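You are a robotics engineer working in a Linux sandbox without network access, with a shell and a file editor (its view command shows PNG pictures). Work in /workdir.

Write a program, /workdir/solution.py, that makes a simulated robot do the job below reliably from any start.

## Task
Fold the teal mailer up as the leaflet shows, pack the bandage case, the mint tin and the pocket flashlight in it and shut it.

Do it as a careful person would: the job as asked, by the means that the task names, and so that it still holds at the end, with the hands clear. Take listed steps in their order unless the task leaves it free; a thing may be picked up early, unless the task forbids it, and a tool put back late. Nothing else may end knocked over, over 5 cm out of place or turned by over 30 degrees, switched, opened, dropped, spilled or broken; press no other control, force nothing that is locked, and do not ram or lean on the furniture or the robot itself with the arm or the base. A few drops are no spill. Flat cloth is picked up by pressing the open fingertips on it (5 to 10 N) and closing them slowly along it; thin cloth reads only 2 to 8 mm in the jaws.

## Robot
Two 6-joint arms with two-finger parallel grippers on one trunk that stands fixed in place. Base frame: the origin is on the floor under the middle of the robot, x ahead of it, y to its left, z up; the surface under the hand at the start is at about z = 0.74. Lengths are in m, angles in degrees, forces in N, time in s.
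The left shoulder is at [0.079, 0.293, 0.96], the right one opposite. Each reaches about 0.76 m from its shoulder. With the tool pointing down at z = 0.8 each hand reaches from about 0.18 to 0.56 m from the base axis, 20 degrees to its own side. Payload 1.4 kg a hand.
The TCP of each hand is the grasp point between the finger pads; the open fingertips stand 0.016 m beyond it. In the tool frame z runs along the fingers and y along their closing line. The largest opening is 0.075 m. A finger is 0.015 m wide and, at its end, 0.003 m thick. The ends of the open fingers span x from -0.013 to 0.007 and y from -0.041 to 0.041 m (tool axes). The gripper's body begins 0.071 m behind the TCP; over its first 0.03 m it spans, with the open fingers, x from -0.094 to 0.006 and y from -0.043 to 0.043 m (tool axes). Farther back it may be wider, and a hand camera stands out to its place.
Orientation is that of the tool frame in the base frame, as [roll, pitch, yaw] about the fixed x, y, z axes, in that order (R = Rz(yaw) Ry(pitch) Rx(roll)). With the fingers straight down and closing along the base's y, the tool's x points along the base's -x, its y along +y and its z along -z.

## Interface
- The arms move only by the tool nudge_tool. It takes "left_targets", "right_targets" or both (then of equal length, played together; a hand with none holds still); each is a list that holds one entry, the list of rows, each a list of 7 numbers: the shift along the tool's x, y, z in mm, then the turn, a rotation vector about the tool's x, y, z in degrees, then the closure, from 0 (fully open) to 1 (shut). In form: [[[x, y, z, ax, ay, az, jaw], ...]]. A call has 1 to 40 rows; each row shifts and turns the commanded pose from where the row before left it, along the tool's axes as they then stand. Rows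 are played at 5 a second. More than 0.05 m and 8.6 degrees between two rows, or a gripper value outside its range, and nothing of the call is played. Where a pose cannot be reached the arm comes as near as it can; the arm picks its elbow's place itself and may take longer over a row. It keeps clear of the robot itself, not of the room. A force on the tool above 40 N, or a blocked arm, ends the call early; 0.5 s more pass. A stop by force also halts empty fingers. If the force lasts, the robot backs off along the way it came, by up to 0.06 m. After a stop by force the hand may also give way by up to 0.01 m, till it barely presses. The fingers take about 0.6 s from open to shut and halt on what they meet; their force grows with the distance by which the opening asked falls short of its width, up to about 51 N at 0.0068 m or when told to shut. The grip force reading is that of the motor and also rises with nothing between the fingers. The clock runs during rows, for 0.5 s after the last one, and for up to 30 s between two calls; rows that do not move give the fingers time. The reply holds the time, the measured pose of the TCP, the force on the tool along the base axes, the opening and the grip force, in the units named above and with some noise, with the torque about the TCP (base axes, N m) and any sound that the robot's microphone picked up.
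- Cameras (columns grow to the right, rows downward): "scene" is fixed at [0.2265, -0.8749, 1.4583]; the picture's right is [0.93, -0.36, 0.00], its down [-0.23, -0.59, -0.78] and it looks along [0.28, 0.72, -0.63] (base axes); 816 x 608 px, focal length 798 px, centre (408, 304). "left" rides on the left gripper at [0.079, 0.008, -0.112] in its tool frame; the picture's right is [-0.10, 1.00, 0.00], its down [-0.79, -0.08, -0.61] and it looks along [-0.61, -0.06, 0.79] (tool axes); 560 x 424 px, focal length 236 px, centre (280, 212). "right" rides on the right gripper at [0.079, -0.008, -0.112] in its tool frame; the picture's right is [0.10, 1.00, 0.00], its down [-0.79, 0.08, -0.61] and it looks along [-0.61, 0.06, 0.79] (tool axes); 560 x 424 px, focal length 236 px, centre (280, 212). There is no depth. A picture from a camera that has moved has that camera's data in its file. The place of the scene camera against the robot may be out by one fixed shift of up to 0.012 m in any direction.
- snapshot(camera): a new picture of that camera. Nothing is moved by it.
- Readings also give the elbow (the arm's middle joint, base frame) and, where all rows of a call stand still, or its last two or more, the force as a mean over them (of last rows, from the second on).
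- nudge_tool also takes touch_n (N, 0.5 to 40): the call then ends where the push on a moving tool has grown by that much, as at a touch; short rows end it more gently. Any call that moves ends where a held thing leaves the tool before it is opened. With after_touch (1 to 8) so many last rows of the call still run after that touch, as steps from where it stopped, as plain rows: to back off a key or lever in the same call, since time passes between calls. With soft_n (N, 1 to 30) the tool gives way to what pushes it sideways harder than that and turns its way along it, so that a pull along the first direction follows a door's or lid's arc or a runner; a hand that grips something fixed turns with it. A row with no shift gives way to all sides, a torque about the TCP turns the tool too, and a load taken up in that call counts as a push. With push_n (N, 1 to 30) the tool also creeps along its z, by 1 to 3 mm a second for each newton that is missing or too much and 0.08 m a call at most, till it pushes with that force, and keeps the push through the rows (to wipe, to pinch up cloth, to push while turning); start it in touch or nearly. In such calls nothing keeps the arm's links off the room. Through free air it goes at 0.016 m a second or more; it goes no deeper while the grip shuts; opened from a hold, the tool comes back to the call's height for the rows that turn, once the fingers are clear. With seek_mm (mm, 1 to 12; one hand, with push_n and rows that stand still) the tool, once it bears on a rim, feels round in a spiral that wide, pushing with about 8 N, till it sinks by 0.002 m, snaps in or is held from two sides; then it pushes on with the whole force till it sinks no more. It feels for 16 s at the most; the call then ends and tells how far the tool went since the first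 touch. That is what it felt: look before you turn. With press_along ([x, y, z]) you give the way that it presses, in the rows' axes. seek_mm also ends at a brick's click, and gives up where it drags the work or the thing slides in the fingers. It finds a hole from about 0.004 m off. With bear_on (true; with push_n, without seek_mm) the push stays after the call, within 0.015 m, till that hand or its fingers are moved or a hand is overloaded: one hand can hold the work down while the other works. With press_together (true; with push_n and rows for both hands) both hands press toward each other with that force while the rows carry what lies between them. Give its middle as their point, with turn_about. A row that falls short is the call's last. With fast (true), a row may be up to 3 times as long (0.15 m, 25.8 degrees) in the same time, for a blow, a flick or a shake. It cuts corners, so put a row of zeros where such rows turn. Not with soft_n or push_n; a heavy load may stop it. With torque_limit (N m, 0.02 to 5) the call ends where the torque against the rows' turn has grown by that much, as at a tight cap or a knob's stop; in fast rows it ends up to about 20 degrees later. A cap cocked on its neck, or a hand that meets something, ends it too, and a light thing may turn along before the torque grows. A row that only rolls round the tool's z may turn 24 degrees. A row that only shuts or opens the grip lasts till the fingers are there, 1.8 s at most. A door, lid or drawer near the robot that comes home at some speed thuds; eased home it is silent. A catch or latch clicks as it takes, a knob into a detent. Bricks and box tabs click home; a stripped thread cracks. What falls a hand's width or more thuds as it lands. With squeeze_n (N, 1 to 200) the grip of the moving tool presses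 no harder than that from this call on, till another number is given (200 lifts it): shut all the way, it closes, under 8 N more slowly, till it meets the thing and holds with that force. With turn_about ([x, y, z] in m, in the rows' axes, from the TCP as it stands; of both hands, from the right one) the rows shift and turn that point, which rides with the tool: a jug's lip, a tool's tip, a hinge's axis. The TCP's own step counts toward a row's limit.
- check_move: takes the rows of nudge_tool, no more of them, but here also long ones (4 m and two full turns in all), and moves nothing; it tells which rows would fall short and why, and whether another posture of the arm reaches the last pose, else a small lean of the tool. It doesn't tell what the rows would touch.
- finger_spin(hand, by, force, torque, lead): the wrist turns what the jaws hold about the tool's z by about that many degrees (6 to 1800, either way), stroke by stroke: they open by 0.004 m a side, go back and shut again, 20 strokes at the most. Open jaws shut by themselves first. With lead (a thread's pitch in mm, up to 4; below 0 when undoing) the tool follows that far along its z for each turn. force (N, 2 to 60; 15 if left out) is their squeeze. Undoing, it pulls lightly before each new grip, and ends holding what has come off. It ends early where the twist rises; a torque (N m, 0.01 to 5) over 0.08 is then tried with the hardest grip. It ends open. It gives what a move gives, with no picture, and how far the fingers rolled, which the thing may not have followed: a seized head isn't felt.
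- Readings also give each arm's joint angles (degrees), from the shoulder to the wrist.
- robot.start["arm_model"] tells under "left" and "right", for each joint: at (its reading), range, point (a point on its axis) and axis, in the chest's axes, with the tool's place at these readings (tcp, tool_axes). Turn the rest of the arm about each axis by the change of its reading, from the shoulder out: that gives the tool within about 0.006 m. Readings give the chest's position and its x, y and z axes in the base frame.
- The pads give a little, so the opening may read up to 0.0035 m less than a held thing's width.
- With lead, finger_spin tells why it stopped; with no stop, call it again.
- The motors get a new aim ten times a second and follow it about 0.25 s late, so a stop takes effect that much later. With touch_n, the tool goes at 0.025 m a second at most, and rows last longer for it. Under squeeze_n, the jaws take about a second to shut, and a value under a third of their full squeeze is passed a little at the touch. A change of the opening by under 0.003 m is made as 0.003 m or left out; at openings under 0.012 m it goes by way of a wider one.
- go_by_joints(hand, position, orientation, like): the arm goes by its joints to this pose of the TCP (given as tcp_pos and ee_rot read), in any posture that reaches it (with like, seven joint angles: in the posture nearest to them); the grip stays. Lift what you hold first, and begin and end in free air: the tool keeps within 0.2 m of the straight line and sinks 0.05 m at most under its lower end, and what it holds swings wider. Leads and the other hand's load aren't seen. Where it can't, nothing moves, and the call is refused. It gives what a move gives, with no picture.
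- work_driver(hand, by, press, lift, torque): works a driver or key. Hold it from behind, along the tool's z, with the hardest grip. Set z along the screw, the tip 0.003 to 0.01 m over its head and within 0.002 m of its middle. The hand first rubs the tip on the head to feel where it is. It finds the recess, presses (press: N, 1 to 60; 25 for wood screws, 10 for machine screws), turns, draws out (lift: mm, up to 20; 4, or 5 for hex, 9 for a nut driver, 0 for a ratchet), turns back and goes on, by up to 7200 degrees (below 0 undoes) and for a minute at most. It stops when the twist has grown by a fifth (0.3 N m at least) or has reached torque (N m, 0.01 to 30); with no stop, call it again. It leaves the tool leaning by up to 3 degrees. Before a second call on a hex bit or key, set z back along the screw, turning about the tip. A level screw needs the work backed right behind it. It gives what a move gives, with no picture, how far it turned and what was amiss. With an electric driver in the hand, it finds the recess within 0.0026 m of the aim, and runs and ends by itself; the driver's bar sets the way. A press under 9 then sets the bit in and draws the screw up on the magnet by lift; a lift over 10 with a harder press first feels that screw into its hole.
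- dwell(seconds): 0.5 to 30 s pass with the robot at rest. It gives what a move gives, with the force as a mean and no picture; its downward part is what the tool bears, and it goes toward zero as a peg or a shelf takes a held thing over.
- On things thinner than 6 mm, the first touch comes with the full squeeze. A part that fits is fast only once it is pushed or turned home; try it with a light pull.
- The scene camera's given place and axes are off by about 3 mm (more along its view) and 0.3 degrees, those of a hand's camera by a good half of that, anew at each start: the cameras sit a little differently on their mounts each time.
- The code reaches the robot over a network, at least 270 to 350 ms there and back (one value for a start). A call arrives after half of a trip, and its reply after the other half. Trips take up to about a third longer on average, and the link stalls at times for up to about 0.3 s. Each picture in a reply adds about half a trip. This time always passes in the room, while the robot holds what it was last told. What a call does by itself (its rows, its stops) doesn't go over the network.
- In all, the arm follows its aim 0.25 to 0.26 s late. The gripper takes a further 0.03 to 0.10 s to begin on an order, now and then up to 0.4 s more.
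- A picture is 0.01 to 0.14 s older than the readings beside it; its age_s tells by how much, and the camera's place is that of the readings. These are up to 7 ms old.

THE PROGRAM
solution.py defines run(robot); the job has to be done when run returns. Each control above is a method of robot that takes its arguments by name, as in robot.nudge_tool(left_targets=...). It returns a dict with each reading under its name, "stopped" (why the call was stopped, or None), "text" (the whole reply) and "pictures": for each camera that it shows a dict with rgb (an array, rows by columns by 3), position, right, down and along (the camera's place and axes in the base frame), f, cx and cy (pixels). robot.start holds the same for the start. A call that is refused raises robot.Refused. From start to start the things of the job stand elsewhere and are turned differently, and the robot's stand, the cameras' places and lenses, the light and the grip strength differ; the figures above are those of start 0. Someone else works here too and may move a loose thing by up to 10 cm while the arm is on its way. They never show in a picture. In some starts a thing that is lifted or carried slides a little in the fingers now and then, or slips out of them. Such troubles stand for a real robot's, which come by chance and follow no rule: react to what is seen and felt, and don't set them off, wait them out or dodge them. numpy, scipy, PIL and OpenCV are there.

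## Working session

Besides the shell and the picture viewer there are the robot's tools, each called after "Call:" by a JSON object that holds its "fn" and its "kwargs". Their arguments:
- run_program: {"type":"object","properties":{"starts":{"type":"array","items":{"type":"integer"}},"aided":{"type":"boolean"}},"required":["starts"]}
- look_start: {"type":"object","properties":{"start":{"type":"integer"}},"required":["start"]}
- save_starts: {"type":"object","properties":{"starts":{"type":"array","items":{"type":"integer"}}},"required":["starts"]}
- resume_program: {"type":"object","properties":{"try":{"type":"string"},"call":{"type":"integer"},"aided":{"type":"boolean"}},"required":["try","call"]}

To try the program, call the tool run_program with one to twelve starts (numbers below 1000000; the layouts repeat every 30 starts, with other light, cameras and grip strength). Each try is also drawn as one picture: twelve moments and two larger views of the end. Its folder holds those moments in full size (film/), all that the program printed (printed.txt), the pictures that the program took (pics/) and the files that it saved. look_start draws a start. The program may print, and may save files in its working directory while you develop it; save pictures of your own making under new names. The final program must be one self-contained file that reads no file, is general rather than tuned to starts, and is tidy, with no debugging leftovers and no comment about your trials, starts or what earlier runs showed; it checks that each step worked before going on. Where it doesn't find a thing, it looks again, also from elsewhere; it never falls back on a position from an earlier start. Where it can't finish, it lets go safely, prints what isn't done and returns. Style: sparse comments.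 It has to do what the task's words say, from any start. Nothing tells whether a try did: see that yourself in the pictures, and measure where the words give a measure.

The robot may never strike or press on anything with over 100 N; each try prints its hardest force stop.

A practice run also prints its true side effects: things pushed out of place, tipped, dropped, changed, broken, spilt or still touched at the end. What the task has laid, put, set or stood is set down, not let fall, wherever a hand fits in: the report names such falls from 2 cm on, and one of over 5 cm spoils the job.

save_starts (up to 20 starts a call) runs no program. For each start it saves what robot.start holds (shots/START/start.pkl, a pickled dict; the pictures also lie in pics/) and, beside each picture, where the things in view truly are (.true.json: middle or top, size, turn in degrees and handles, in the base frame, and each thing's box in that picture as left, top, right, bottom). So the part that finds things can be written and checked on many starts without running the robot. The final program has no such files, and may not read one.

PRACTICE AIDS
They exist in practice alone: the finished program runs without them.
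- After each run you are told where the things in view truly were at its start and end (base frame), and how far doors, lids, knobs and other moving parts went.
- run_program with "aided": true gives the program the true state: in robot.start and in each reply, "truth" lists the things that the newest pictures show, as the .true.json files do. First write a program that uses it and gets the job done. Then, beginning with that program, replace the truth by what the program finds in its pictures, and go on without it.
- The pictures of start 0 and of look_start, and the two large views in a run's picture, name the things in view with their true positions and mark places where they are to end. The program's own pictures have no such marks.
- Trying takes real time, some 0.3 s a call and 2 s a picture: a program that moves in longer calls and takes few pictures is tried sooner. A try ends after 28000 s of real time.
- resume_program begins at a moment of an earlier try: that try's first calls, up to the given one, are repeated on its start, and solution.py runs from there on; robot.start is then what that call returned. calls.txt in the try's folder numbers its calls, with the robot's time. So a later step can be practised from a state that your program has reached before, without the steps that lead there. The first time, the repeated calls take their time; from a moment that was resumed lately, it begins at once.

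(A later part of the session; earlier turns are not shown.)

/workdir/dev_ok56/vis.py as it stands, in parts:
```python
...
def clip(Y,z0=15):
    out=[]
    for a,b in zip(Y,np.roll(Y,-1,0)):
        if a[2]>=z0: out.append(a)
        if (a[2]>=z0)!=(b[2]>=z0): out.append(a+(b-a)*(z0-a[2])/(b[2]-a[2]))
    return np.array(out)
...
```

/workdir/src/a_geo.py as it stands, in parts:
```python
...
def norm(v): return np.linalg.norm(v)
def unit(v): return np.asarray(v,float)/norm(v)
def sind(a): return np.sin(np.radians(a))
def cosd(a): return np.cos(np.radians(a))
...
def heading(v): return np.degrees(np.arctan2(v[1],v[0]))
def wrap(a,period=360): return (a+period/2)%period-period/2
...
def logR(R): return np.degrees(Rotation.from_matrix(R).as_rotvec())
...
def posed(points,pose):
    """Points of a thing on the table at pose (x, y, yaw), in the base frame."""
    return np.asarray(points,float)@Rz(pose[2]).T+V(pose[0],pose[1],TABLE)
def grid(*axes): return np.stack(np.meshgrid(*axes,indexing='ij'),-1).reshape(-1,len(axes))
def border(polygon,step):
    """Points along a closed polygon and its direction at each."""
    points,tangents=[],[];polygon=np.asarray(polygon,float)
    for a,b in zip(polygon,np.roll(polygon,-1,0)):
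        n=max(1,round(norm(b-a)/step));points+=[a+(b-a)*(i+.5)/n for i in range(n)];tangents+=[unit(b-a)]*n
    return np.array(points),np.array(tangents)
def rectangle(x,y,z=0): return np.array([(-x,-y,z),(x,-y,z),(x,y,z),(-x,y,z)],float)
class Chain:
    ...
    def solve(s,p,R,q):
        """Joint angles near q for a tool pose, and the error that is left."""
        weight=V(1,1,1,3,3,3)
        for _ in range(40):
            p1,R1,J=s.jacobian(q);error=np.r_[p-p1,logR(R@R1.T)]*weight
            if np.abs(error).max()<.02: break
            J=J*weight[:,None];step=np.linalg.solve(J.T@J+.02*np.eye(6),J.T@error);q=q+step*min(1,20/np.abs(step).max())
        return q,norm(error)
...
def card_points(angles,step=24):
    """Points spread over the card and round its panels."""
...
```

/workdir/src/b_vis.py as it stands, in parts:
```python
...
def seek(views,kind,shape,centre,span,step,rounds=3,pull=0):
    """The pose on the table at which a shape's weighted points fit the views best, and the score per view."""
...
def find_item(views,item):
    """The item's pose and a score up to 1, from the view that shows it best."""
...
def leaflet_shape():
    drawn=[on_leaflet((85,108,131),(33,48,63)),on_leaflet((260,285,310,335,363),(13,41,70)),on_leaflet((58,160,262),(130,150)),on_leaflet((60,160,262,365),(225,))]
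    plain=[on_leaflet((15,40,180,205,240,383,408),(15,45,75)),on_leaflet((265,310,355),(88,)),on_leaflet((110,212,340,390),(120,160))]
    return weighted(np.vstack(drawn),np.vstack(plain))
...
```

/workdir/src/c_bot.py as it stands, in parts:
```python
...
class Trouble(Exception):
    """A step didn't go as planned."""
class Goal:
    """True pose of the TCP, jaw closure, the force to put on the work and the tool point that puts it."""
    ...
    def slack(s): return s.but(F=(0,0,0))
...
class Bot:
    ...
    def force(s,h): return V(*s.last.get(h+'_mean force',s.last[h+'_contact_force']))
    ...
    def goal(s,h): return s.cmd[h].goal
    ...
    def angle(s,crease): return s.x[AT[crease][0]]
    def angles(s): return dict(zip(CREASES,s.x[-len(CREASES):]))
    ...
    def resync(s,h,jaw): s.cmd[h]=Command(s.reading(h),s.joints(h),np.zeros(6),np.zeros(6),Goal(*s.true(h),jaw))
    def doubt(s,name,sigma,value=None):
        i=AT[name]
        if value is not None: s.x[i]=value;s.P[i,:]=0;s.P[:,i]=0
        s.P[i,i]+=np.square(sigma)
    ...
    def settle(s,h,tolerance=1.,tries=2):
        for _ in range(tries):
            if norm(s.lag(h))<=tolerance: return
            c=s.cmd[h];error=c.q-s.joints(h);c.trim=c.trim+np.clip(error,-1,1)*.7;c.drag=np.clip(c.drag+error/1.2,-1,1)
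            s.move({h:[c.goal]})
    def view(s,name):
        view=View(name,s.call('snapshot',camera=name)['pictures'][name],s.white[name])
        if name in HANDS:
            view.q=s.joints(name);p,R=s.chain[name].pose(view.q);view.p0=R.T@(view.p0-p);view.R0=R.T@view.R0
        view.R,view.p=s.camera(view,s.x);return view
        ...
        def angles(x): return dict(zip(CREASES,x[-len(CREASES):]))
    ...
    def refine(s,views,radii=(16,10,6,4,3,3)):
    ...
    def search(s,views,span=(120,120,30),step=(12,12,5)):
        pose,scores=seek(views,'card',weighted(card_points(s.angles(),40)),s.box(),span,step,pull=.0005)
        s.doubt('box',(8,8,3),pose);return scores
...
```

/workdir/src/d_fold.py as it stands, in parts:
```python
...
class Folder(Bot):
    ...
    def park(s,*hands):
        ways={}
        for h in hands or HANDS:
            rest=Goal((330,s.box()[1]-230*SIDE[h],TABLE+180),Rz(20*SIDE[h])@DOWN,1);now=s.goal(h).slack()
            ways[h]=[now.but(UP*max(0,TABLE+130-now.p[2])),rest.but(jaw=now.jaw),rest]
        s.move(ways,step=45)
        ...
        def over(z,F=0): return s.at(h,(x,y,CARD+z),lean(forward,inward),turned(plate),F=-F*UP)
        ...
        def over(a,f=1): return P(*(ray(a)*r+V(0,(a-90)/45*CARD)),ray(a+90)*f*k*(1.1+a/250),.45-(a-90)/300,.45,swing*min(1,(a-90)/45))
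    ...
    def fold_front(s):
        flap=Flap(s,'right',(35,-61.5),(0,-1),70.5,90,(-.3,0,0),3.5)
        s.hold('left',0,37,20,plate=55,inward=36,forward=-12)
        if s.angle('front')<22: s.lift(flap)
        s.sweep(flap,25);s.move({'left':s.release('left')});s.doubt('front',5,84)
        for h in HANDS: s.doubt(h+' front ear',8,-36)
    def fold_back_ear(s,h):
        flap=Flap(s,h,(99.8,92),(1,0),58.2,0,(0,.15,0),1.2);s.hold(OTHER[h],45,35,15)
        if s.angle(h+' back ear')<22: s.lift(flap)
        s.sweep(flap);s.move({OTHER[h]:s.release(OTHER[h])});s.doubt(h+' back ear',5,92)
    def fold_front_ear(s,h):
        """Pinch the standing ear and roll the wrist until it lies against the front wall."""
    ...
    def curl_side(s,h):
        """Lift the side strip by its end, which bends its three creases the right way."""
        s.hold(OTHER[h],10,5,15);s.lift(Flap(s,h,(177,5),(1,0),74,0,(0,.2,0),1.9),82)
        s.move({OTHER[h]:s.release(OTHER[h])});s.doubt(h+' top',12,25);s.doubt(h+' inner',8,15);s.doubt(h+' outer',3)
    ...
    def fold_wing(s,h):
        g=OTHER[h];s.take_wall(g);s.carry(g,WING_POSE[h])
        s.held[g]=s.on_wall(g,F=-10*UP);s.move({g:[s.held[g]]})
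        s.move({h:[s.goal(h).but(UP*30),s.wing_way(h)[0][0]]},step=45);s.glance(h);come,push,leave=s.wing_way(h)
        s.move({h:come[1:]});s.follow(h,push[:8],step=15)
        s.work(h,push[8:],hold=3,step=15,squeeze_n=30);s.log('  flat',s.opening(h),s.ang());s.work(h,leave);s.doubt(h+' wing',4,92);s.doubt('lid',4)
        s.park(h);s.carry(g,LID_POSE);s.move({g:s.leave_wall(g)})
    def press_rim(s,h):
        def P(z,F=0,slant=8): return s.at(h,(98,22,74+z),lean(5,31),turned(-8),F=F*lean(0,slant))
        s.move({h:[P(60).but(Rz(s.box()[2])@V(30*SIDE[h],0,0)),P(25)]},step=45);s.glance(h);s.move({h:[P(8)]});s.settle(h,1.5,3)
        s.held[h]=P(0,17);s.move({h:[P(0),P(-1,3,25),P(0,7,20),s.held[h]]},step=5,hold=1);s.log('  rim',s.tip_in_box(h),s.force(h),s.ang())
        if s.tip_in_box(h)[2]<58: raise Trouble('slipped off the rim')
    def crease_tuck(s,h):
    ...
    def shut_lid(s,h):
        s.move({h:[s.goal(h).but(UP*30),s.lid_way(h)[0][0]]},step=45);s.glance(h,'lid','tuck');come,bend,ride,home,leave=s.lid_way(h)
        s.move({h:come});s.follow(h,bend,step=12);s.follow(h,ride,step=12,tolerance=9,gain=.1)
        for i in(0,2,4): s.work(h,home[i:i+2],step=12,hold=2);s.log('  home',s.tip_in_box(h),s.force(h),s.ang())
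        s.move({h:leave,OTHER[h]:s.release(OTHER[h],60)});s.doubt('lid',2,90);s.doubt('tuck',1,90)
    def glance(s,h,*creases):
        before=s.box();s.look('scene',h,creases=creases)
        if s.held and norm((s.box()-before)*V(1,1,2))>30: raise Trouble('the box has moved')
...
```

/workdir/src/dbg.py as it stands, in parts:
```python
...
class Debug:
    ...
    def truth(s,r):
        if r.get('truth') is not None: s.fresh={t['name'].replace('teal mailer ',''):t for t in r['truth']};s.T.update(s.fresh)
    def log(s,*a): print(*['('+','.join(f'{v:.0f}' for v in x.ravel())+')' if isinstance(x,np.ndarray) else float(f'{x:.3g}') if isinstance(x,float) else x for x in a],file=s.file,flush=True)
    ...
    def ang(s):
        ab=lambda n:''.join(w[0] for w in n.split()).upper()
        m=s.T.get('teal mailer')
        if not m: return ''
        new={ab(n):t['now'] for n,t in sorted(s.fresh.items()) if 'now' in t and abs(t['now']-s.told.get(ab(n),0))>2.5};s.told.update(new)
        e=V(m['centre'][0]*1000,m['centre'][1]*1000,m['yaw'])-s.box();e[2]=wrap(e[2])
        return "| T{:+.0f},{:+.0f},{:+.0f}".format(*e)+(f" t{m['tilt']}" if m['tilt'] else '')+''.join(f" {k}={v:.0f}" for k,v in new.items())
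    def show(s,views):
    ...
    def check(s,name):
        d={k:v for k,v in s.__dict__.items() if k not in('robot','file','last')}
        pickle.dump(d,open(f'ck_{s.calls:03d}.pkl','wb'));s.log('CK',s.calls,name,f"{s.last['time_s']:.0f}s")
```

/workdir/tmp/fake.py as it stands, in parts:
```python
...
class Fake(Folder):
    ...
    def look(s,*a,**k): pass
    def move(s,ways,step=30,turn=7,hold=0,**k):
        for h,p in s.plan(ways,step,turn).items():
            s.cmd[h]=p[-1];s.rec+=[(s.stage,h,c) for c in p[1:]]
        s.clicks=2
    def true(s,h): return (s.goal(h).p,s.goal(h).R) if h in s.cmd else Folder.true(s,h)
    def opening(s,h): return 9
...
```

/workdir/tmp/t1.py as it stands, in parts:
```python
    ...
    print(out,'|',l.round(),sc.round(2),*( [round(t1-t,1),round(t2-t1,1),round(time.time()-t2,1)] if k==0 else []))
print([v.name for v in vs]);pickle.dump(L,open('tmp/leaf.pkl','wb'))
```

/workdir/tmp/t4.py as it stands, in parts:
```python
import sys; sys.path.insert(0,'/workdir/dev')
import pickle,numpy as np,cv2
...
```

View /workdir/tmp/a.png

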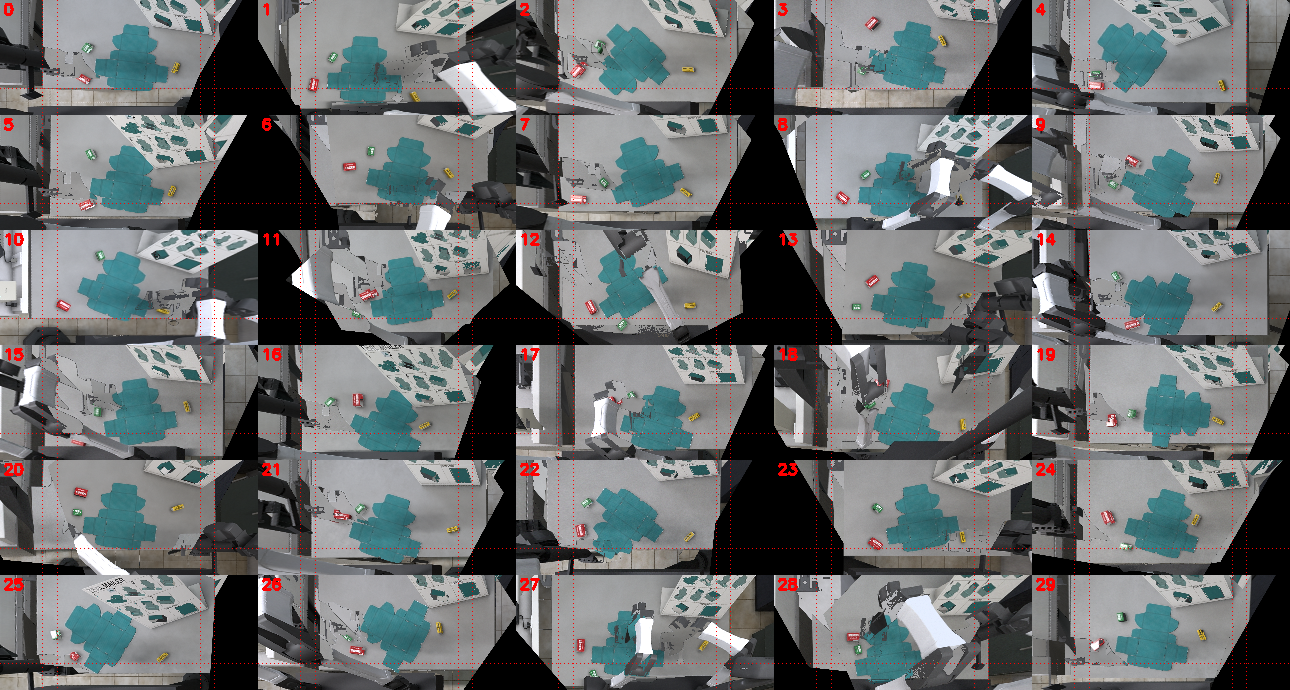

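```bash
cd /workdir; cat > src/e_items.py <<'E'
SLOTS={'mint tin':-50,'bandage case':7,'pocket flashlight':57}
FINGER=np.array([(6,0,16),(-4,2.5,16),(-25,6,-8),(6,6,-8),(-50,13,-30),(6,13,-30),(-94,21,-52),(-44,24,-60),(6,24,-60)])
BODY=np.vstack([grid((-94,-44,6),(-43,0,43),(-95,-71)),grid((-80,-10),(-32,32),(-200,-140)),grid((40,76,100),(-18,18),(-133,-109))])
def hand_points(goal):
    finger=FINGER+V(0,(1-goal.jaw)*37.5,0);return np.vstack([BODY,finger,finger*V(1,-1,1)])@goal.R.T+goal.p
def nearest(A,B): return np.linalg.norm(A[:,None]-B,axis=-1).min(initial=999)
def level(a): return V(*ray(a),0)
def item_points(item,pose): return posed(border(rectangle(ITEMS[item][1]/2,ITEMS[item][2]/2,ITEM_HEIGHT),14)[0],pose)
class Grip:
    """A hold on an item: the fingers lean along it by tilt and across it by slant; turn is from its long side."""
    def __init__(s,turn,tilt,slant=0): s.turn,s.tilt,s.slant=turn,tilt,slant
    def at(s,pose,up=0,jaw=1,press=0,slant=None):
        ahead=level(pose[2]+s.turn);slant=s.slant if slant is None else slant
        along=(ahead*sind(s.tilt)-UP*cosd(s.tilt))*cosd(slant)+np.cross(UP,ahead)*sind(slant)
        return aim(posed((0,0,up),pose)-6*ahead,along,ahead,jaw,F=-press*UP)
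class Packer(Folder):
    """Finding, moving and packing the items."""
    def leaflet_gap(s,X):
        Q=(X-posed((0,0,0),s.leaflet))@Rz(s.leaflet[2]);x,y,z=np.moveaxis(Q,-1,0)
        d=np.stack([-x,x-424,z*cosd(60)-y*sind(60),y-160])
        return (np.linalg.norm(np.maximum(d,0),axis=0)+np.minimum(d.max(0),0)).min(-1)
    def room(s,h,goal,item=None):
        """The least of a goal's margins: to the joints' limits, the robot, the table, the leaflet, the box and the items."""
        chain=s.chain[h];q=V(-heading(goal.p-chain.points[0]),25,85,65,90,0);q,error=chain.solve(goal.p,goal.R,q);P=hand_points(goal)
        card=card_points(s.angles());things=[posed(card[card[:,2]>8],s.box())]+[item_points(*other) for other in s.items.items() if other[0]!=item]
        return min(2*chain.margin(q)-20*error-4,np.maximum(P[:,0]-180,P[:,2]-915).min(),P[:len(BODY),2].min()-TABLE-8,s.leaflet_gap(P)-20,nearest(P,np.vstack(things))-14)
    def hand_for(s,item): return 'left' if s.items[item][1]>s.box()[1] else 'right'
    def best_grip(s,h,item,packing):
        pose=s.items[item];turns=(0,180) if packing or ITEMS[item][1]>62 else (0,90,180,270)
        grips=[Grip(turn,tilt,slant) for turn in turns for tilt in((26,) if packing else(-25,-10,10,26,42)) for slant in(0,-12,12)]
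        def score(grip):
            room=min(s.room(h,grip.at(pose,up,0),item) for up in(0,105 if packing else 55))
            return min(room,20)-abs(grip.slant)/2-abs(grip.tilt-15)/10-grip.turn%180/30 if room>0 else -99
        score,grip=max(((score(grip),grip) for grip in grips),key=lambda pair:pair[0])
        return grip if score>-99 else None
    def spot_items(s,views,names):
        """Note where the views show the items; returns those that none shows well."""
        missing=[]
        for item in names:
            pose,score=find_item(views,item);s.log('  item',item,pose,float(score),s.item_error(item,pose))
            if score>.72: s.items[item]=pose
            else: missing.append(item)
        return missing
    def lookout(s,h,x=300,y=290,yaw=0): return Goal((x,-y*SIDE[h],TABLE+240),Rz(yaw*SIDE[h])@DOWN,1)
    def hunt(s,names):
        """Look for items from one place after another."""
        for place in((300,290,0),(330,380,25),(330,200,-35),(270,420,-20),(400,300,0),(300,130,0),(260,330,60)):
            if not names: return
            s.move({h:[s.goal(h).slack().but(UP*max(0,TABLE+200-s.goal(h).p[2])),s.lookout(h,*place)] for h in HANDS},step=45)
            names=s.spot_items(s.look(*CAMERAS),names)
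        if names: raise Trouble('cannot find the '+' or the '.join(names))
    def travel(s,h,goal,height,**options):
        now=s.goal(h).slack();top=TABLE+height
        s.move({h:[now.but(UP*max(0,top-now.tip()[2])),goal.but(UP*max(0,top-goal.tip()[2])),goal]},step=40,**options)
    def sight(s,h,item,hover):
        """Bring the hand over an item and look again until it lies where it is expected."""
        for _ in range(4):
            before=s.items[item];s.travel(h,hover(),120);views=s.look(h);pose,score=find_item(views,item);s.log('  sight',item,pose,float(score),s.item_error(item,pose))
            if score<.55: s.hunt([item]);continue
            pose[2]=before[2]+wrap(pose[2]-before[2],180);s.items[item]=pose
            if norm(pose-before)<22: return
        raise Trouble(f'cannot get a good look at the {item}')
    def pick(s,h,item,packing):
        def hover():
            s.grip=s.best_grip(h,item,packing)
            if s.grip is None: raise Trouble(f'no grip on the {item}')
            return s.grip.at(s.items[item],55,0)
        s.sight(h,item,hover);grip,pose=s.grip,s.items[item];width=ITEMS[item][1 if grip.turn%180 else 2];jaw=max(0,1-(width+26)/75)
        s.move({h:[grip.at(pose,25,jaw)]});s.settle(h,2.5);s.move({h:[grip.at(pose,6,jaw),grip.at(pose,0,jaw,2)]},step=10,hold=1);s.log('  down',grip.__dict__,s.lag(h),s.force(h))
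        if s.lag(h)[2]<-11: raise Trouble(f'a finger stands on the {item}')
        s.move({h:[grip.at(pose,0,1-width/75,1),grip.at(pose)]},hold=2,squeeze_n=22)
        s.move({h:[grip.at(pose,12),grip.at(pose,28)]},step=12);s.log('  picked',s.opening(h),s.lag(h),s.item_error(item,pose))
        if not 12<s.opening(h)<width+8: raise Trouble(f'missed the {item}')
        return grip
    def put(s,h,item,grip,pose,slant=None,floor=0):
        def P(up,jaw=1,press=0): return grip.at(pose,floor+up,jaw,press,slant)
        width=s.opening(h)
        if width<12: raise Trouble(f'lost the {item}')
        s.move({h:[P(24)]},step=20);s.settle(h,2,3);s.move({h:[P(8),P(0,press=3)]},step=8,hold=1);s.log('  put',s.lag(h),s.force(h),s.opening(h))
        if s.lag(h)[2]<-34: s.move({h:[P(105)]});raise Trouble(f'the {item} caught on something')
        jaw=1-(width+9)/75;s.move({h:[P(0,jaw,1),P(0,jaw),P(0,jaw),P(20,jaw)]},step=10);s.move({h:[P(110,jaw)]});s.items[item]=V(*pose)
    def pull(s,h,item):
        """Draw an item that is out of reach nearer with the fingertips."""
        base=s.chain[h].points[0]
        def P(up,tilt,roll,back=0,F=(0,0,0)):
            ahead=level(heading(s.items[item][:2]-base[:2]));plate=ahead*cosd(tilt)+UP*sind(tilt)
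            plate=plate*cosd(roll)+np.cross(UP,ahead)*sind(roll)
            return aim(posed((0,0,ITEM_HEIGHT+up),s.items[item])-ahead*(back+6),ahead*sind(tilt)-UP*cosd(tilt),plate,F=F)
        def stance():
            for option in grid(range(10,76,5),(0,-60,60,-90,90)):
                if min(s.room(h,P(up,*option),item) for up in(-4,30))>2: return option
            raise Trouble(f'cannot reach the {item}')
        s.sight(h,item,lambda:P(30,*stance(),back=25).but(jaw=0));option=stance();ahead=unit(V(*s.items[item][:2]-base[:2],0))
        back=np.clip(norm(s.items[item][:2]-base[:2])-430,-120,170);F=-5*UP-2.5*ahead*np.sign(back);s.log('  pull',option,back)
        s.move({h:[P(25,*option),P(12,*option)]});s.settle(h,2.5)
        s.move({h:[P(0,*option),P(0,*option,F=-5*UP),P(0,*option,5*np.sign(back),F),P(0,*option,back,F),P(0,*option,back),P(50,*option,back)]},step=12)
        s.items[item]=s.items[item]-V(*ahead[:2]*back,0)
    def free_spot(s,h,item,busy):
        spots=grid(np.arange(330,560,15),np.arange(150,545,15)*-SIDE[h],[TABLE]);out=spots-s.chain[h].points[0]
        gaps=[np.linalg.norm(spots[:,None]-busy,axis=-1).min(1)-25-ITEMS[item][1]/2,s.leaflet_gap(spots[:,None])-110,490-np.hypot(*out[:,:2].T)]
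        gaps+=[np.hypot(*(spots[:,:2]-pose[:2]).T)-100 for other,pose in s.items.items() if other!=item]
        i=(np.minimum(np.min(gaps,0),10)-np.hypot(*(spots[:,:2]-s.items[item][:2]).T)/25).argmax()
        return V(*spots[i,:2],heading(out[i]))
    def shift(s,item,busy):
        """Move an item to a free place where it is easy to pick up."""
        h=s.hand_for(item)
        if s.best_grip(h,item,False) is None: s.pull(h,item);s.sight(h,item,lambda:Grip(0,26).at((*s.items[item][:2],0),70,0));return
        grip=s.pick(h,item,False);spot=s.free_spot(h,item,busy)-V(0,0,grip.turn);s.log('  spot',spot)
        s.move({h:[grip.at(spot,30)]},step=25);s.put(h,item,grip,spot)
    def in_box(s,item): return (np.abs((s.items[item]-s.box())*V(1,1,0)@Rz(s.box()[2]))[:2]<(93,59)).all()
    def pack(s,item):
        h=s.hand_for(item);grip=s.pick(h,item,True);slant=9*np.sign(-SLOTS[item])*(abs(SLOTS[item])>30)
        def slot(x=SLOTS[item],y=2): return V(*posed((x,y,0),s.box())[:2],s.box()[2]+90-grip.turn)
        s.move({h:[grip.at(s.items[item],105),grip.at(slot(235*SIDE[h],-15),105,slant=0),grip.at(slot(y=-8),100,slant=slant)]},step=25)
        s.glance(h);s.move({h:[grip.at(slot(),80,slant=slant)]});s.put(h,item,grip,slot(),slant,CARD)
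E
cat > src/f_job.py <<'E'
FOOTPRINT=np.c_[np.vstack([edge[0][::3] for edge in EDGES.values()]),np.zeros(sum(len(edge[0][::3]) for edge in EDGES.values()))]
SIDE_WORK=np.array([(x*side,y,z) for side in(-1,1) for x,y,z in((245,92,0),(262,178,70),(205,178,70),(338,5,0),(355,100,70),(295,5,0),(205,92,0))])
FRONT_WORK=np.array([(35,-170,0),(35,-215,0)])
PRESS_POINTS=np.array([(140,0,0),(-140,0,0),(0,-100,0),(0,180,0),(*(125,95),0),(-125,95,0),(125,-95,0),(-125,-95,0),(120,195,0),(-120,195,0),(60,-100,0),(-60,-100,0)],float)
class Job(Packer):
    def survey(s):
        """Find the blank, the leaflet and the items."""
        s.items={};s.doubt('box',0,(420,0,0))
        for place in((300,290,0),(330,200,25),(300,380,-10)):
            s.move({h:[s.lookout(h,*place)] for h in HANDS},step=45);views=[s.view(name) for name in CAMERAS]
            if s.search(views,(260,320,180),(20,20,8)).max()<.5: continue
            s.refine(views,(30,20,12,8,5,3,3));s.show(views)
            s.leaflet,scores=seek(views,'print',leaflet_shape(),(720,-200,-90),(324,324,50),(12,12,5));s.log('leaflet',s.leaflet,scores*100)
            if scores.max()>.6: break
        else: raise Trouble('cannot find the mailer and its leaflet')
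        s.hunt(s.spot_items(views,list(ITEMS)))
    def choose_poses(s):
        """Where the front wall is folded and where the rest: near the middle, but clear of the leaflet."""
        def best(poses,ideal,shape):
            return min(poses,key=lambda p:norm((p-ideal)*V(1,1,5))+8*max(0,26-s.leaflet_gap(posed(shape,p))))
        s.front_pose=best(grid([422],range(0,151,10),range(-96,-73,2)),V(422,0,-90),FOOTPRINT)
        s.side_pose=best(grid(range(345,386,10),range(0,111,10),(-94,-90)),V(385,0,-90),np.vstack([FOOTPRINT,SIDE_WORK]))
    def route(s,start,target):
        """Poses from start to target, bowed so that the blank keeps off the leaflet and within reach."""
        shift=V(*(target-start)[:2],wrap(target[2]-start[2]));u=np.linspace(0,1,max(5,int(abs(shift[2])/7)))[:,None]
        def cost(route):
            gaps=np.array([s.leaflet_gap(posed(FOOTPRINT,pose)) for pose in route])
            return np.sum(np.maximum(0,24-gaps)**2+np.maximum(0,abs(route[:,0]-400)-60)**2/9)/len(route)
        routes=[(start+shift*u+V(*bow,0)*np.sin(np.pi*u),norm(bow)) for bow in grid(range(-120,61,20),range(-60,121,20))]
        return min(routes,key=lambda pair:cost(pair[0])+pair[1]/8)[0]
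    def press_point(s,h,tip,F=(0,0,0)):
        out=tip-s.chain[h].points[0];tilt=np.interp(norm(out[:2]),(430,570),(0,.65))
        return aim(tip,level(heading(out))*tilt+V(0,.17*SIDE[h],-1),level(20*SIDE[h]),F=F)
    def stroke(s,route):
        """Both hands press on the blank and slide it along a part of a route."""
        points=PRESS_POINTS[(PRESS_POINTS[:,1]>-60)|(s.angle('front')<10)]
        tracks=np.array([posed(points+UP*CARD,pose) for pose in route]).swapaxes(0,1)
        def margin(pair):
            left,right=tracks[list(pair)];reach=max(np.hypot(*(t-s.chain[h].points[0])[:,:2].T).max() for h,t in zip(HANDS,(left,right)))
            return min((left-right)[:,1].min()-170,min(left[:,0].min(),right[:,0].min())-290,570-reach,40)+10*(pair==(1,0))
        pair=max(np.ndindex(len(points),len(points)),key=margin);tracks=dict(zip(HANDS,tracks[list(pair)]));s.log('  stroke',pair,margin(pair),route[0],route[-1])
        before=s.box();s.move({h:[s.goal(h).but(UP*max(0,TABLE+110-s.goal(h).p[2])),s.press_point(h,t[0]+UP*90)] for h,t in tracks.items()},step=45);s.look(*HANDS)
        if norm(s.box()-before)>15: return
        s.move({h:[s.press_point(h,t[0]+UP*18),s.press_point(h,t[0]),s.press_point(h,t[0],-5*UP)] for h,t in tracks.items()},step=20)
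        s.move({h:[s.press_point(h,tip,3.3*v/(norm(v)+.5)-5*UP) for tip,v in zip(t,np.gradient(t,axis=0))] for h,t in tracks.items()},step=15,turn=4)
        s.log('  slid',*[s.lag(h) for h in HANDS]);s.move({h:[s.press_point(h,t[-1]+UP*up) for up in(0,20,90)] for h,t in tracks.items()},step=20)
        s.doubt('box',(10,10,4),route[-1]);s.look(*CAMERAS)
    def off(s,target): return V(*(s.box()-target)[:2],wrap(s.box()[2]-target[2]))
    def drag(s,target,tolerance=(9,9,3)):
        for _ in range(9):
            if (abs(s.off(target))<tolerance).all(): return
            route=s.route(s.box(),target);turn=abs(route[-1,2]-route[0,2])
            s.stroke(route[:int(np.ceil(len(route)/np.ceil(turn/45+.01)))])
        raise Trouble('cannot slide the blank into place')
    def busy(s):
        """Points of the table that the blank or the fingers will pass over."""
        poses=[*s.route(s.box(),s.front_pose),*s.route(s.front_pose,s.side_pose)]
        wings=[(side*155+70*cosd(a),61+70*sind(a),0) for side in(-1,1) for a in range(0,360,30)]
        places=[posed(FOOTPRINT[::2],pose) for pose in poses]+[posed(FRONT_WORK,s.front_pose),posed(np.vstack([SIDE_WORK[SIDE_WORK[:,2]==0],wings]),s.side_pose)]
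        return np.vstack(places)
    def in_the_way(s,item,busy):
        return nearest(item_points(item,s.items[item])*V(1,1,0),busy*V(1,1,0))<20 or s.best_grip(s.hand_for(item),item,True) is None
    def withdraw(s):
        """Take the load off, let go and back away along the fingers."""
        s.held={}
        for h in HANDS:
            try:
                s.resync(h,s.goal(h).jaw);now=s.goal(h);free=now.but(jaw=max(0,1-(s.opening(h)+22)/75))
                s.move({h:[now,free,free,free]})
                if now.p[2]<TABLE+200: s.move({h:[free.but(50*unit(UP-now.R[:,2]))]},step=15)
            except Trouble: continue
    def achieve(s,what,step,done,creases=(),tries=3):
        """Do a step, look at the result, and do it again until it shows."""
        for _ in range(tries):
            if done(): return
            s.check(what)
            try: step()
            except Trouble as trouble: s.log('TROUBLE',what,trouble,s.ang());s.withdraw()
            s.park();s.views=s.look(*CAMERAS,creases=creases)
        if not done(): raise Trouble(f'could not {what}')
    def clear_table(s):
        busy=s.busy()
        for item in sorted(ITEMS,key=lambda item:s.items[item][0]):
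            def step():
                try: s.shift(item,busy)
                except Trouble: s.withdraw();s.hunt([item]);raise
            s.achieve(f'move the {item} aside',step,lambda:not s.in_the_way(item,busy),tries=5)
    def fold_at(s,pose,crease,step,least,watch=()):
        def placed_step(): s.drag(pose,(22,22,7));step()
        s.achieve(f'fold the {crease}',placed_step,lambda:s.angle(crease)>least,(crease,*watch))
    def pack_item(s,item):
        def step():
            try: s.pack(item)
            except Trouble: s.withdraw();s.hunt([item]);raise
        s.achieve(f'pack the {item}',step,lambda:s.in_box(item),tries=4)
    def steps(s):
        yield 'find the things',s.survey
        yield 'choose a place to work',s.choose_poses
        yield 'clear the place',s.clear_table
        yield 'place the blank',lambda:s.achieve('place the blank',lambda:s.drag(s.front_pose),lambda:(abs(s.off(s.front_pose))<(9,9,3)).all())
        yield 'fold the front wall',lambda:s.fold_at(s.front_pose,'front',s.fold_front,72,[h+' front ear' for h in HANDS])
        yield 'shift the blank',lambda:s.achieve('shift the blank',lambda:s.drag(s.side_pose),lambda:(abs(s.off(s.side_pose))<(9,9,3)).all())
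        for h in HANDS: yield f'fold the {h} front ear',lambda:s.fold_at(s.side_pose,h+' front ear',lambda:s.fold_front_ear(h),72)
        for h in HANDS: yield f'fold the {h} back ear',lambda:s.fold_at(s.side_pose,h+' back ear',lambda:s.fold_back_ear(h),72)
        for h in HANDS: yield f'curl the {h} side',lambda:s.fold_at(s.side_pose,h+' top',lambda:s.curl_side(h),10)
        yield 'close the sides',lambda:s.achieve('close the sides',s.close_sides,lambda:s.angle('left outer')>80,tries=1)
        for item in SLOTS: yield f'pack the {item}',lambda:s.pack_item(item)
        for h in HANDS: yield f'fold the {h} wing',lambda:s.achieve(f'fold the {h} wing',lambda:s.fold_wing(h),lambda:s.angle(h+' wing')>75,(h+' wing',))
        def lid(): s.press_rim('left');s.crease_tuck('right');s.check('lid');s.shut_lid('right')
        yield 'shut the lid',lambda:s.achieve('shut the lid',lid,lambda:s.angle('lid')>80,('lid','tuck'),tries=1)
E
cat >> src/dbg.py <<'E'
    def item_error(s,item,pose):
        t=s.fresh.get(item)
        if t is None or pose is None: return ''
        e=V(t['centre'][0]*1000,t['centre'][1]*1000,t['yaw'])-pose;e[2]=wrap(e[2],180)
        return 'T{:+.0f},{:+.0f},{:+.0f} z{:.0f}'.format(*e,t['centre'][2]*1000-748)+(f" tilt{t['tilt']}" if t['tilt'] else '')
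E
cat > tmp/build.py <<'E'
import glob,sys
src=''.join(open(f).read() for f in sorted(glob.glob('/workdir/src/?_*.py')))
open('/workdir/dev/sol.py','w').write(src+open('/workdir/src/dbg.py').read()+'''
class Dev(Debug,Job):
    def go(s,first=None,last=None):
        import traceback,time
        try:
            for name,step in s.steps():
                if first and first not in name: continue
                first=None;s.log('==',name,s.calls,f'cpu{time.process_time():.0f}');step()
                if last and last in name: break
            s.log('END',s.calls,s.ang())
        except Trouble as e: s.log('GAVE UP',e,s.ang())
        except Exception: s.log(traceback.format_exc()[-900:])
''')
E
python3 tmp/build.py; cat > tmp/t2.py <<'E'
import sys,pickle,json,glob,os,time;sys.path.insert(0,'/workdir/dev');os.chdir('/workdir/tmp')
from sol import *
L=pickle.load(open('leaf.pkl','rb'))
for k in range(30):
    class Rb: start=pickle.load(open(f'../shots/{k}/start.pkl','rb'))
    Tr={}
    for f in glob.glob(f'../shots/{k}/pics/*.true.json'): Tr.update({t['name']:t for t in json.load(open(f))['things']})
    tr=lambda n:V(Tr[n]['centre'][0]*1000,Tr[n]['centre'][1]*1000,Tr[n]['yaw'])
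    s=Dev(Rb);s.x[AT['box']]=tr('teal mailer');s.leaflet=L[k];s.items={n:tr(n) for n in ITEMS};t=time.time()
    s.choose_poses();r=s.route(s.box(),s.front_pose);gap=min(s.leaflet_gap(posed(FOOTPRINT,p)) for p in r[1:]);busy=s.busy()
    out=f'{k} A{s.front_pose.round()} B{s.side_pose.round()} g{gap:.0f},{s.leaflet_gap(posed(np.vstack([FOOTPRINT,SIDE_WORK]),s.side_pose)):.0f}'
    for it in sorted(ITEMS,key=lambda item:s.items[item][0]):
        h=s.hand_for(it)
        if s.in_the_way(it,busy):
            g=s.best_grip(h,it,False);sp=s.free_spot(h,it,busy);out+=f' | {it[0]} '+('PULL' if g is None else f'{g.turn%180},{g.tilt},{g.slant}')+f' {sp[:2]}';s.items[it]=sp
            if s.in_the_way(it,busy): out+=' STILL'
    print(out.replace('.',''),f'{time.time()-t:.0f}s' if k==0 else '')
E
python3 tmp/t2.py | sed -E 's/ +/ /g'
```

```text
0 A[422 0 -90] B[385 0 -90] g37,83 | b 0,10,0 [330 390] STILL | p 0,10,0 [ 465 -360] 1s
1 A[422 60 -92] B[355 30 -90] g26,27 | p PULL [ 330 -375] STILL | b 0,-10,0 [330 525] 
2 A[422 0 -90] B[385 0 -90] g42,49 | p 0,10,0 [ 465 -330] | m 0,10,0 [525 390] 
3 A[422 0 -90] B[385 0 -90] g96,174 | m 0,10,0 [465 330] | b 0,42,12 [510 435] 
4 A[422 70 -78] B[355 80 -90] g24,26 | b 0,42,0 [450 540] | p 0,-10,0 [ 330 -435] | m 0,26,0 [345 495] 
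5 A[422 10 -88] B[375 20 -94] g24,27 | p 0,10,0 [ 345 -390] 
6 A[422 0 -90] B[385 0 -90] g104,178 | m 0,42,0 [525 390] 
7 A[422 0 -90] B[385 0 -90] g73,88 | p 0,10,0 [ 330 -390] STILL | m 0,10,0 [465 330] 
8 A[422 60 -84] B[375 20 -90] g27,31 | p 0,-10,0 [ 330 -375] STILL | m 0,10,0 [525 300] 
9 A[422 0 -90] B[385 0 -90] g100,109 | m 0,10,0 [465 330] | b 0,26,0 [510 435] 
10 A[422 30 -84] B[365 0 -90] g22,29 | p 0,10,0 [ 450 -330] | m 0,42,-12 [525 420] 
11 A[422 0 -90] B[385 0 -90] g44,41 | m 0,10,0 [330 315] STILL | b 0,10,0 [540 300] 
12 A[422 0 -90] B[385 0 -90] g37,62 | m 0,-25,-12 [465 360] | p 0,10,0 [ 330 -390] STILL 
13 A[422 0 -90] B[385 0 -90] g97,140 | m 0,10,0 [330 375] STILL | b 0,10,0 [540 300] 
14 A[422 0 -90] B[385 0 -90] g105,117 | b 0,-25,0 [330 390] STILL 
15 A[422 0 -90] B[385 0 -90] g26,57 | b 0,-25,12 [330 390] STILL | m 0,10,0 [495 315] 
16 A[422 80 -96] B[345 100 -90] g26,26 | p 0,10,0 [ 330 -315] STILL | b 0,10,0 [435 450] 
17 A[422 0 -90] B[385 0 -90] g71,93 | p 0,10,0 [ 420 -405] | b 0,10,0 [540 300] | m 0,26,0 [450 375] 
18 A[422 0 -90] B[385 0 -90] g115,89 | m 0,10,0 [525 300] | b 0,26,0 [480 405] 
19 A[422 0 -90] B[385 0 -90] g21,74 | b 0,10,0 [465 360] | m 0,10,0 [330 315] STILL 
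20 A[422 0 -90] B[385 0 -90] g78,108 | b 0,42,-12 [495 465] 
21 A[422 0 -90] B[385 0 -90] g113,136 | m 0,10,0 [510 435] 
22 A[422 0 -90] B[385 0 -90] g29,54 | p 0,10,0 [ 330 -390] STILL | b 0,10,0 [405 480] 
23 A[422 0 -90] B[385 0 -90] g74,137 | b 0,10,0 [330 390] STILL | m 0,10,0 [540 285] 
24 A[422 0 -90] B[385 0 -90] g48,71 | m 0,10,0 [330 315] STILL | p 0,10,0 [ 510 -315] 
25 A[422 70 -88] B[355 50 -90] g22,27 | b 0,10,0 [330 465] | p 0,10,0 [ 345 -360] 
26 A[422 0 -90] B[385 0 -90] g29,135 | b 0,10,0 [330 390] STILL | m 0,10,0 [495 315] 
27 A[422 50 -84] B[355 10 -90] g28,26 | m PULL [330 525] 
28 A[422 20 -86] B[375 20 -90] g31,28 | p 0,-10,0 [ 330 -375] STILL | m 0,10,0 [330 405] 
29 A[422 60 -84] B[385 30 -90] g26,29 | m 0,26,0 [540 315] 
```

```bash
cd /workdir; sed -i 's/spots=grid(np.arange(330,560,15)/spots=grid(np.arange(350,560,15)/' src/e_items.py; python3 tmp/build.py; cat > solution.py <<'E'
import sys; sys.path.insert(0,'/workdir/dev')
from sol import *
def run(robot):
    s=Dev(robot);h='left';s.move({'right':[Goal((330,-400,980),DOWN,1)]},step=45)
    first=True
    for y in(0,120,200,300,400,500):
      out=[]
      for z,tilt in((740,26),(740,0),(800,0),(840,0)):
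        xs=list(range(380,150,-10));gs=[aim(V(380,y,900),(0,0,-1),V(1,0,0))]+[aim(V(x,y,z),(sind(tilt),0,-cosd(tilt)),V(1,0,0)) for x in xs]
        p0,R0=s.cmd[h].pose;rows=[]
        for g in gs: rows.append([*map(float,R0.T@(g.p-p0)),*map(float,logR(R0.T@g.R)),1.]);p0,R0=g.p,g.R
        r=robot.check_move(left_targets=[rows])
        if first: s.log(list(r),r['text'][:900]);first=False
        m=re.search(r'rows? (\d+)',r['text']);i=int(m.group(1))-1 if m else None
        if i is not None and i<len(gs): g=gs[i];c=g.p+g.R@V(88,0,-121);out.append(f"tip{g.tip()[0]:.0f} cam{c[0]:.0f},{c[2]:.0f} {'self' if 'itself' in r['text'] or 'robot' in r['text'] else 'oth'}")
        else: out.append('-')
      s.log(y,out)
E
```

```text
(no output)
```

Call:
{"fn": "run_program", "kwargs": {"starts": [30], "aided": true}}

```text
start 30: the program ran to its end; ended at 11 s after 25 calls; force stops 0; side effects: none; picture: runs/057_start30/film.png
truly, at the start (base frame, m): teal mailer middle [0.404, -0.029, 0.741], turned -96.0 degrees; bandage case middle [0.353, 0.296, 0.748], turned 60.0 degrees; teal mailer inside top [0.408, -0.029, 0.743], turned -96.0 degrees; mint tin middle [0.558, 0.266, 0.748], turned 144.0 degrees; pocket flashlight middle [0.424, -0.342, 0.748], turned -22.0 degrees; teal mailer left front ear middle [0.323, 0.108, 0.741], turned to -0.0 degrees (shut 90.0, open 0.0); teal mailer right front ear middle [0.295, -0.145, 0.741], turned to -0.0 degrees (shut 90.0, open 0.0); teal mailer front wall middle [0.308, -0.018, 0.741], turned to 0.0 degrees (shut 90.0, open 0.0); teal mailer right outer wall middle [0.389, -0.167, 0.741], turned to 0.0 degrees (shut 90.0, open 0.0); teal mailer left outer wall middle [0.42, 0.109, 0.741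], turned to 0.0 degrees (shut 90.0, open 0.0); teal mailer left wall top middle [0.424, 0.148, 0.741], turned to 0.0 degrees (shut 90.0, open 0.0); teal mailer right wall top middle [0.385, -0.206, 0.741], turned to 0.0 degrees (shut 90.0, open 0.0); teal mailer left inner wall middle [0.428, 0.186, 0.741], turned to 0.0 degrees (shut 90.0, open 0.0); teal mailer right inner wall middle [0.38, -0.244, 0.741], turned to 0.0 degrees (shut 90.0, open 0.0); teal mailer right back ear middle [0.485, -0.166, 0.741], turned to 0.0 degrees (shut 90.0, open 0.0); teal mailer back wall middle [0.501, -0.04, 0.741], turned to -0.0 degrees (shut 90.0, open 0.0)
truly, at the end (base frame, m): teal mailer middle [0.404, -0.029, 0.741], turned -96.0 degrees; bandage case middle [0.353, 0.296, 0.748], turned 60.0 degrees; teal mailer inside top [0.408, -0.029, 0.743], turned -96.0 degrees; mint tin middle [0.558, 0.266, 0.748], turned 144.0 degrees; pocket flashlight middle [0.424, -0.342, 0.748], turned -22.0 degrees; teal mailer left front ear middle [0.323, 0.108, 0.741], turned to -0.0 degrees (shut 90.0, open 0.0); teal mailer left outer wall middle [0.42, 0.109, 0.741], turned to 0.0 degrees (shut 90.0, open 0.0); teal mailer left wall top middle [0.424, 0.148, 0.741], turned to 0.0 degrees (shut 90.0, open 0.0); teal mailer front wall middle [0.308, -0.018, 0.741], turned to 0.0 degrees (shut 90.0, open 0.0); teal mailer left inner wall middle [0.428, 0.186, 0.741], turned to 0.0 degrees (shut 90.0, open 0.0); teal mailer right inner wall middle [0.38, -0.244, 0.741], turned to 0.0 degrees (shut 90.0, open 0.0); teal mailer left back ear middle [0.513, 0.087, 0.741], turned to 0.0 degrees (shut 90.0, open 0.0); teal mailer right wall top middle [0.385, -0.206, 0.741], turned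 to 0.0 degrees (shut 90.0, open 0.0); teal mailer back wall middle [0.501, -0.04, 0.741], turned to -0.0 degrees (shut 90.0, open 0.0); teal mailer right front ear middle [0.295, -0.145, 0.741], turned to -0.0 degrees (shut 90.0, open 0.0); teal mailer right outer wall middle [0.389, -0.167, 0.741], turned to 0.0 degrees (shut 90.0, open 0.0)
truly, parts that move: teal mailer left front ear turns from 90 (shut) to 0 (open) degrees: -0 at the start, -0 to -0 on the way, -0 at the end; teal mailer right front ear turns from 90 (shut) to 0 (open) degrees: -0 at the start, -0 to -0 on the way, -0 at the end; teal mailer front wall turns from 90 (shut) to 0 (open) degrees: 0 at the start, 0 to 0 on the way, 0 at the end; teal mailer right outer wall turns from 90 (shut) to 0 (open) degrees: 0 at the start, 0 to 0 on the way, 0 at the end; teal mailer left outer wall turns from 90 (shut) to 0 (open) degrees: 0 at the start, 0 to 0 on the way, 0 at the end; teal mailer left wall top turns from 90 (shut) to 0 (open) degrees: 0 at the start, 0 to 0 on the way, 0 at the end; teal mailer right wall top turns from 90 (shut) to 0 (open) degrees: 0 at the start, 0 to 0 on the way, 0 at the end; teal mailer left inner wall turns from 90 (shut) to 0 (open) degrees: 0 at the start, 0 to 0 on the way, 0 at the end
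```

```bash
cd /workdir; cat $(ls -d runs/*|tail -1)/log.txt
```

```text
['stopped', 'text', 'left hand would fall short', 'truth', 'pictures'] left hand would fall short: row 9, 10, 11, 12, 13, 14, 15, 16, 17, 18, 19, 20, 21, 22, 23, 24 (row 9: the arm would meet the robot's body; short by 0.008 m and 0.0 degrees; no clear posture reaches the last pose from here)
0 ['tip310 cam171,825 self', 'tip160 cam72,877 self', 'tip160 cam72,937 self', 'tip160 cam72,977 self']
120 ['tip310 cam171,825 self', 'tip160 cam72,877 self', 'tip160 cam72,937 self', 'tip160 cam72,977 self']
200 ['tip310 cam171,825 self', 'tip190 cam102,877 self', 'tip160 cam72,937 self', 'tip160 cam72,977 self']
300 ['tip310 cam171,825 self', 'tip200 cam112,877 self', 'tip220 cam132,937 self', 'tip220 cam132,977 self']
400 ['tip310 cam171,825 self', 'tip170 cam82,877 self', 'tip160 cam72,937 self', 'tip160 cam72,977 self']
500 ['-', '-', '-', '-']
```

```bash
cd /workdir
sed -i 's/np.maximum(P\[:,0\]-180,P\[:,2\]-915).min()/np.minimum(np.maximum(P[:,0]-166,P[:,2]-872),P[:,0]-130).min()/' src/e_items.py; sed -i 's/spots=grid(np.arange(350,560,15)/spots=grid(np.arange(340,560,15)/' src/e_items.py; python3 tmp/build.py; python3 tmp/t2.py | grep -E 'PULL|STILL'; cat > solution.py <<'E'
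import sys; sys.path.insert(0,'/workdir/dev')
from sol import *
def run(robot): Dev(robot).go()
E
```

```text
(no output)
```

Call:
{"fn": "run_program", "kwargs": {"starts": [30], "aided": true}}

```text
start 30: the program ran to its end; ended at 61 s after 36 calls; force stops 0; side effects: none; picture: runs/058_start30/film.png
truly, at the start (base frame, m): teal mailer middle [0.404, -0.029, 0.741], turned -96.0 degrees; bandage case middle [0.353, 0.296, 0.748], turned 60.0 degrees; teal mailer inside top [0.408, -0.029, 0.743], turned -96.0 degrees; mint tin middle [0.558, 0.266, 0.748], turned 144.0 degrees; pocket flashlight middle [0.424, -0.342, 0.748], turned -22.0 degrees; teal mailer left front ear middle [0.323, 0.108, 0.741], turned to -0.0 degrees (shut 90.0, open 0.0); teal mailer right front ear middle [0.295, -0.145, 0.741], turned to -0.0 degrees (shut 90.0, open 0.0); teal mailer front wall middle [0.308, -0.018, 0.741], turned to 0.0 degrees (shut 90.0, open 0.0); teal mailer right outer wall middle [0.389, -0.167, 0.741], turned to 0.0 degrees (shut 90.0, open 0.0); teal mailer left outer wall middle [0.42, 0.109, 0.741], turned to 0.0 degrees (shut 90.0, open 0.0); teal mailer left wall top middle [0.424, 0.148, 0.741], turned to 0.0 degrees (shut 90.0, open 0.0); teal mailer right wall top middle [0.385, -0.206, 0.741], turned to 0.0 degrees (shut 90.0, open 0.0); teal mailer left inner wall middle [0.428, 0.186, 0.741], turned to 0.0 degrees (shut 90.0, open 0.0); teal mailer right inner wall middle [0.38, -0.244, 0.741], turned to 0.0 degrees (shut 90.0, open 0.0); teal mailer right back ear middle [0.485, -0.166, 0.741], turned to 0.0 degrees (shut 90.0, open 0.0); teal mailer back wall middle [0.501, -0.04, 0.741], turned to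 -0.0 degrees (shut 90.0, open 0.0)
truly, at the end (base frame, m): teal mailer middle [0.404, -0.029, 0.741], turned -96.0 degrees; bandage case middle [0.47, 0.344, 0.748], turned 6.0 degrees; teal mailer inside top [0.408, -0.029, 0.743], turned -96.0 degrees; mint tin middle [0.558, 0.266, 0.748], turned 144.0 degrees; pocket flashlight middle [0.454, -0.357, 0.748], turned -9.0 degrees; teal mailer right inner wall middle [0.38, -0.244, 0.741], turned to 0.0 degrees (shut 90.0, open 0.0); teal mailer right wall top middle [0.385, -0.206, 0.741], turned to 0.0 degrees (shut 90.0, open 0.0); teal mailer left front ear middle [0.323, 0.108, 0.741], turned to -0.0 degrees (shut 90.0, open 0.0); teal mailer left inner wall middle [0.428, 0.186, 0.741], turned to 0.0 degrees (shut 90.0, open 0.0); teal mailer left wall top middle [0.424, 0.148, 0.741], turned to 0.0 degrees (shut 90.0, open 0.0); teal mailer right outer wall middle [0.389, -0.167, 0.741], turned to 0.0 degrees (shut 90.0, open 0.0); teal mailer right front ear middle [0.295, -0.145, 0.741], turned to -0.0 degrees (shut 90.0, open 0.0); teal mailer left outer wall middle [0.42, 0.109, 0.741], turned to 0.0 degrees (shut 90.0, open 0.0); teal mailer right back ear middle [0.485, -0.166, 0.741], turned to 0.0 degrees (shut 90.0, open 0.0); teal mailer front wall middle [0.308, -0.018, 0.741], turned to 0.0 degrees (shut 90.0, open 0.0); teal mailer left back ear middle [0.513, 0.087, 0.741], turned to 0.0 degrees (shut 90.0, open 0.0)
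truly, parts that move: teal mailer left front ear turns from 90 (shut) to 0 (open) degrees: -0 at the start, -0 to -0 on the way, -0 at the end; teal mailer right front ear turns from 90 (shut) to 0 (open) degrees: -0 at the start, -0 to -0 on the way, -0 at the end; teal mailer front wall turns from 90 (shut) to 0 (open) degrees: 0 at the start, 0 to 0 on the way, 0 at the end; teal mailer right outer wall turns from 90 (shut) to 0 (open) degrees: 0 at the start, 0 to 0 on the way, 0 at the end; teal mailer left outer wall turns from 90 (shut) to 0 (open) degrees: 0 at the start, 0 to 0 on the way, 0 at the end; teal mailer left wall top turns from 90 (shut) to 0 (open) degrees: 0 at the start, 0 to 0 on the way, 0 at the end; teal mailer right wall top turns from 90 (shut) to 0 (open) degrees: 0 at the start, 0 to 0 on the way, 0 at the end; teal mailer left inner wall turns from 90 (shut) to 0 (open) degrees: 0 at the start, 0 to 0 on the way, 0 at the end
```

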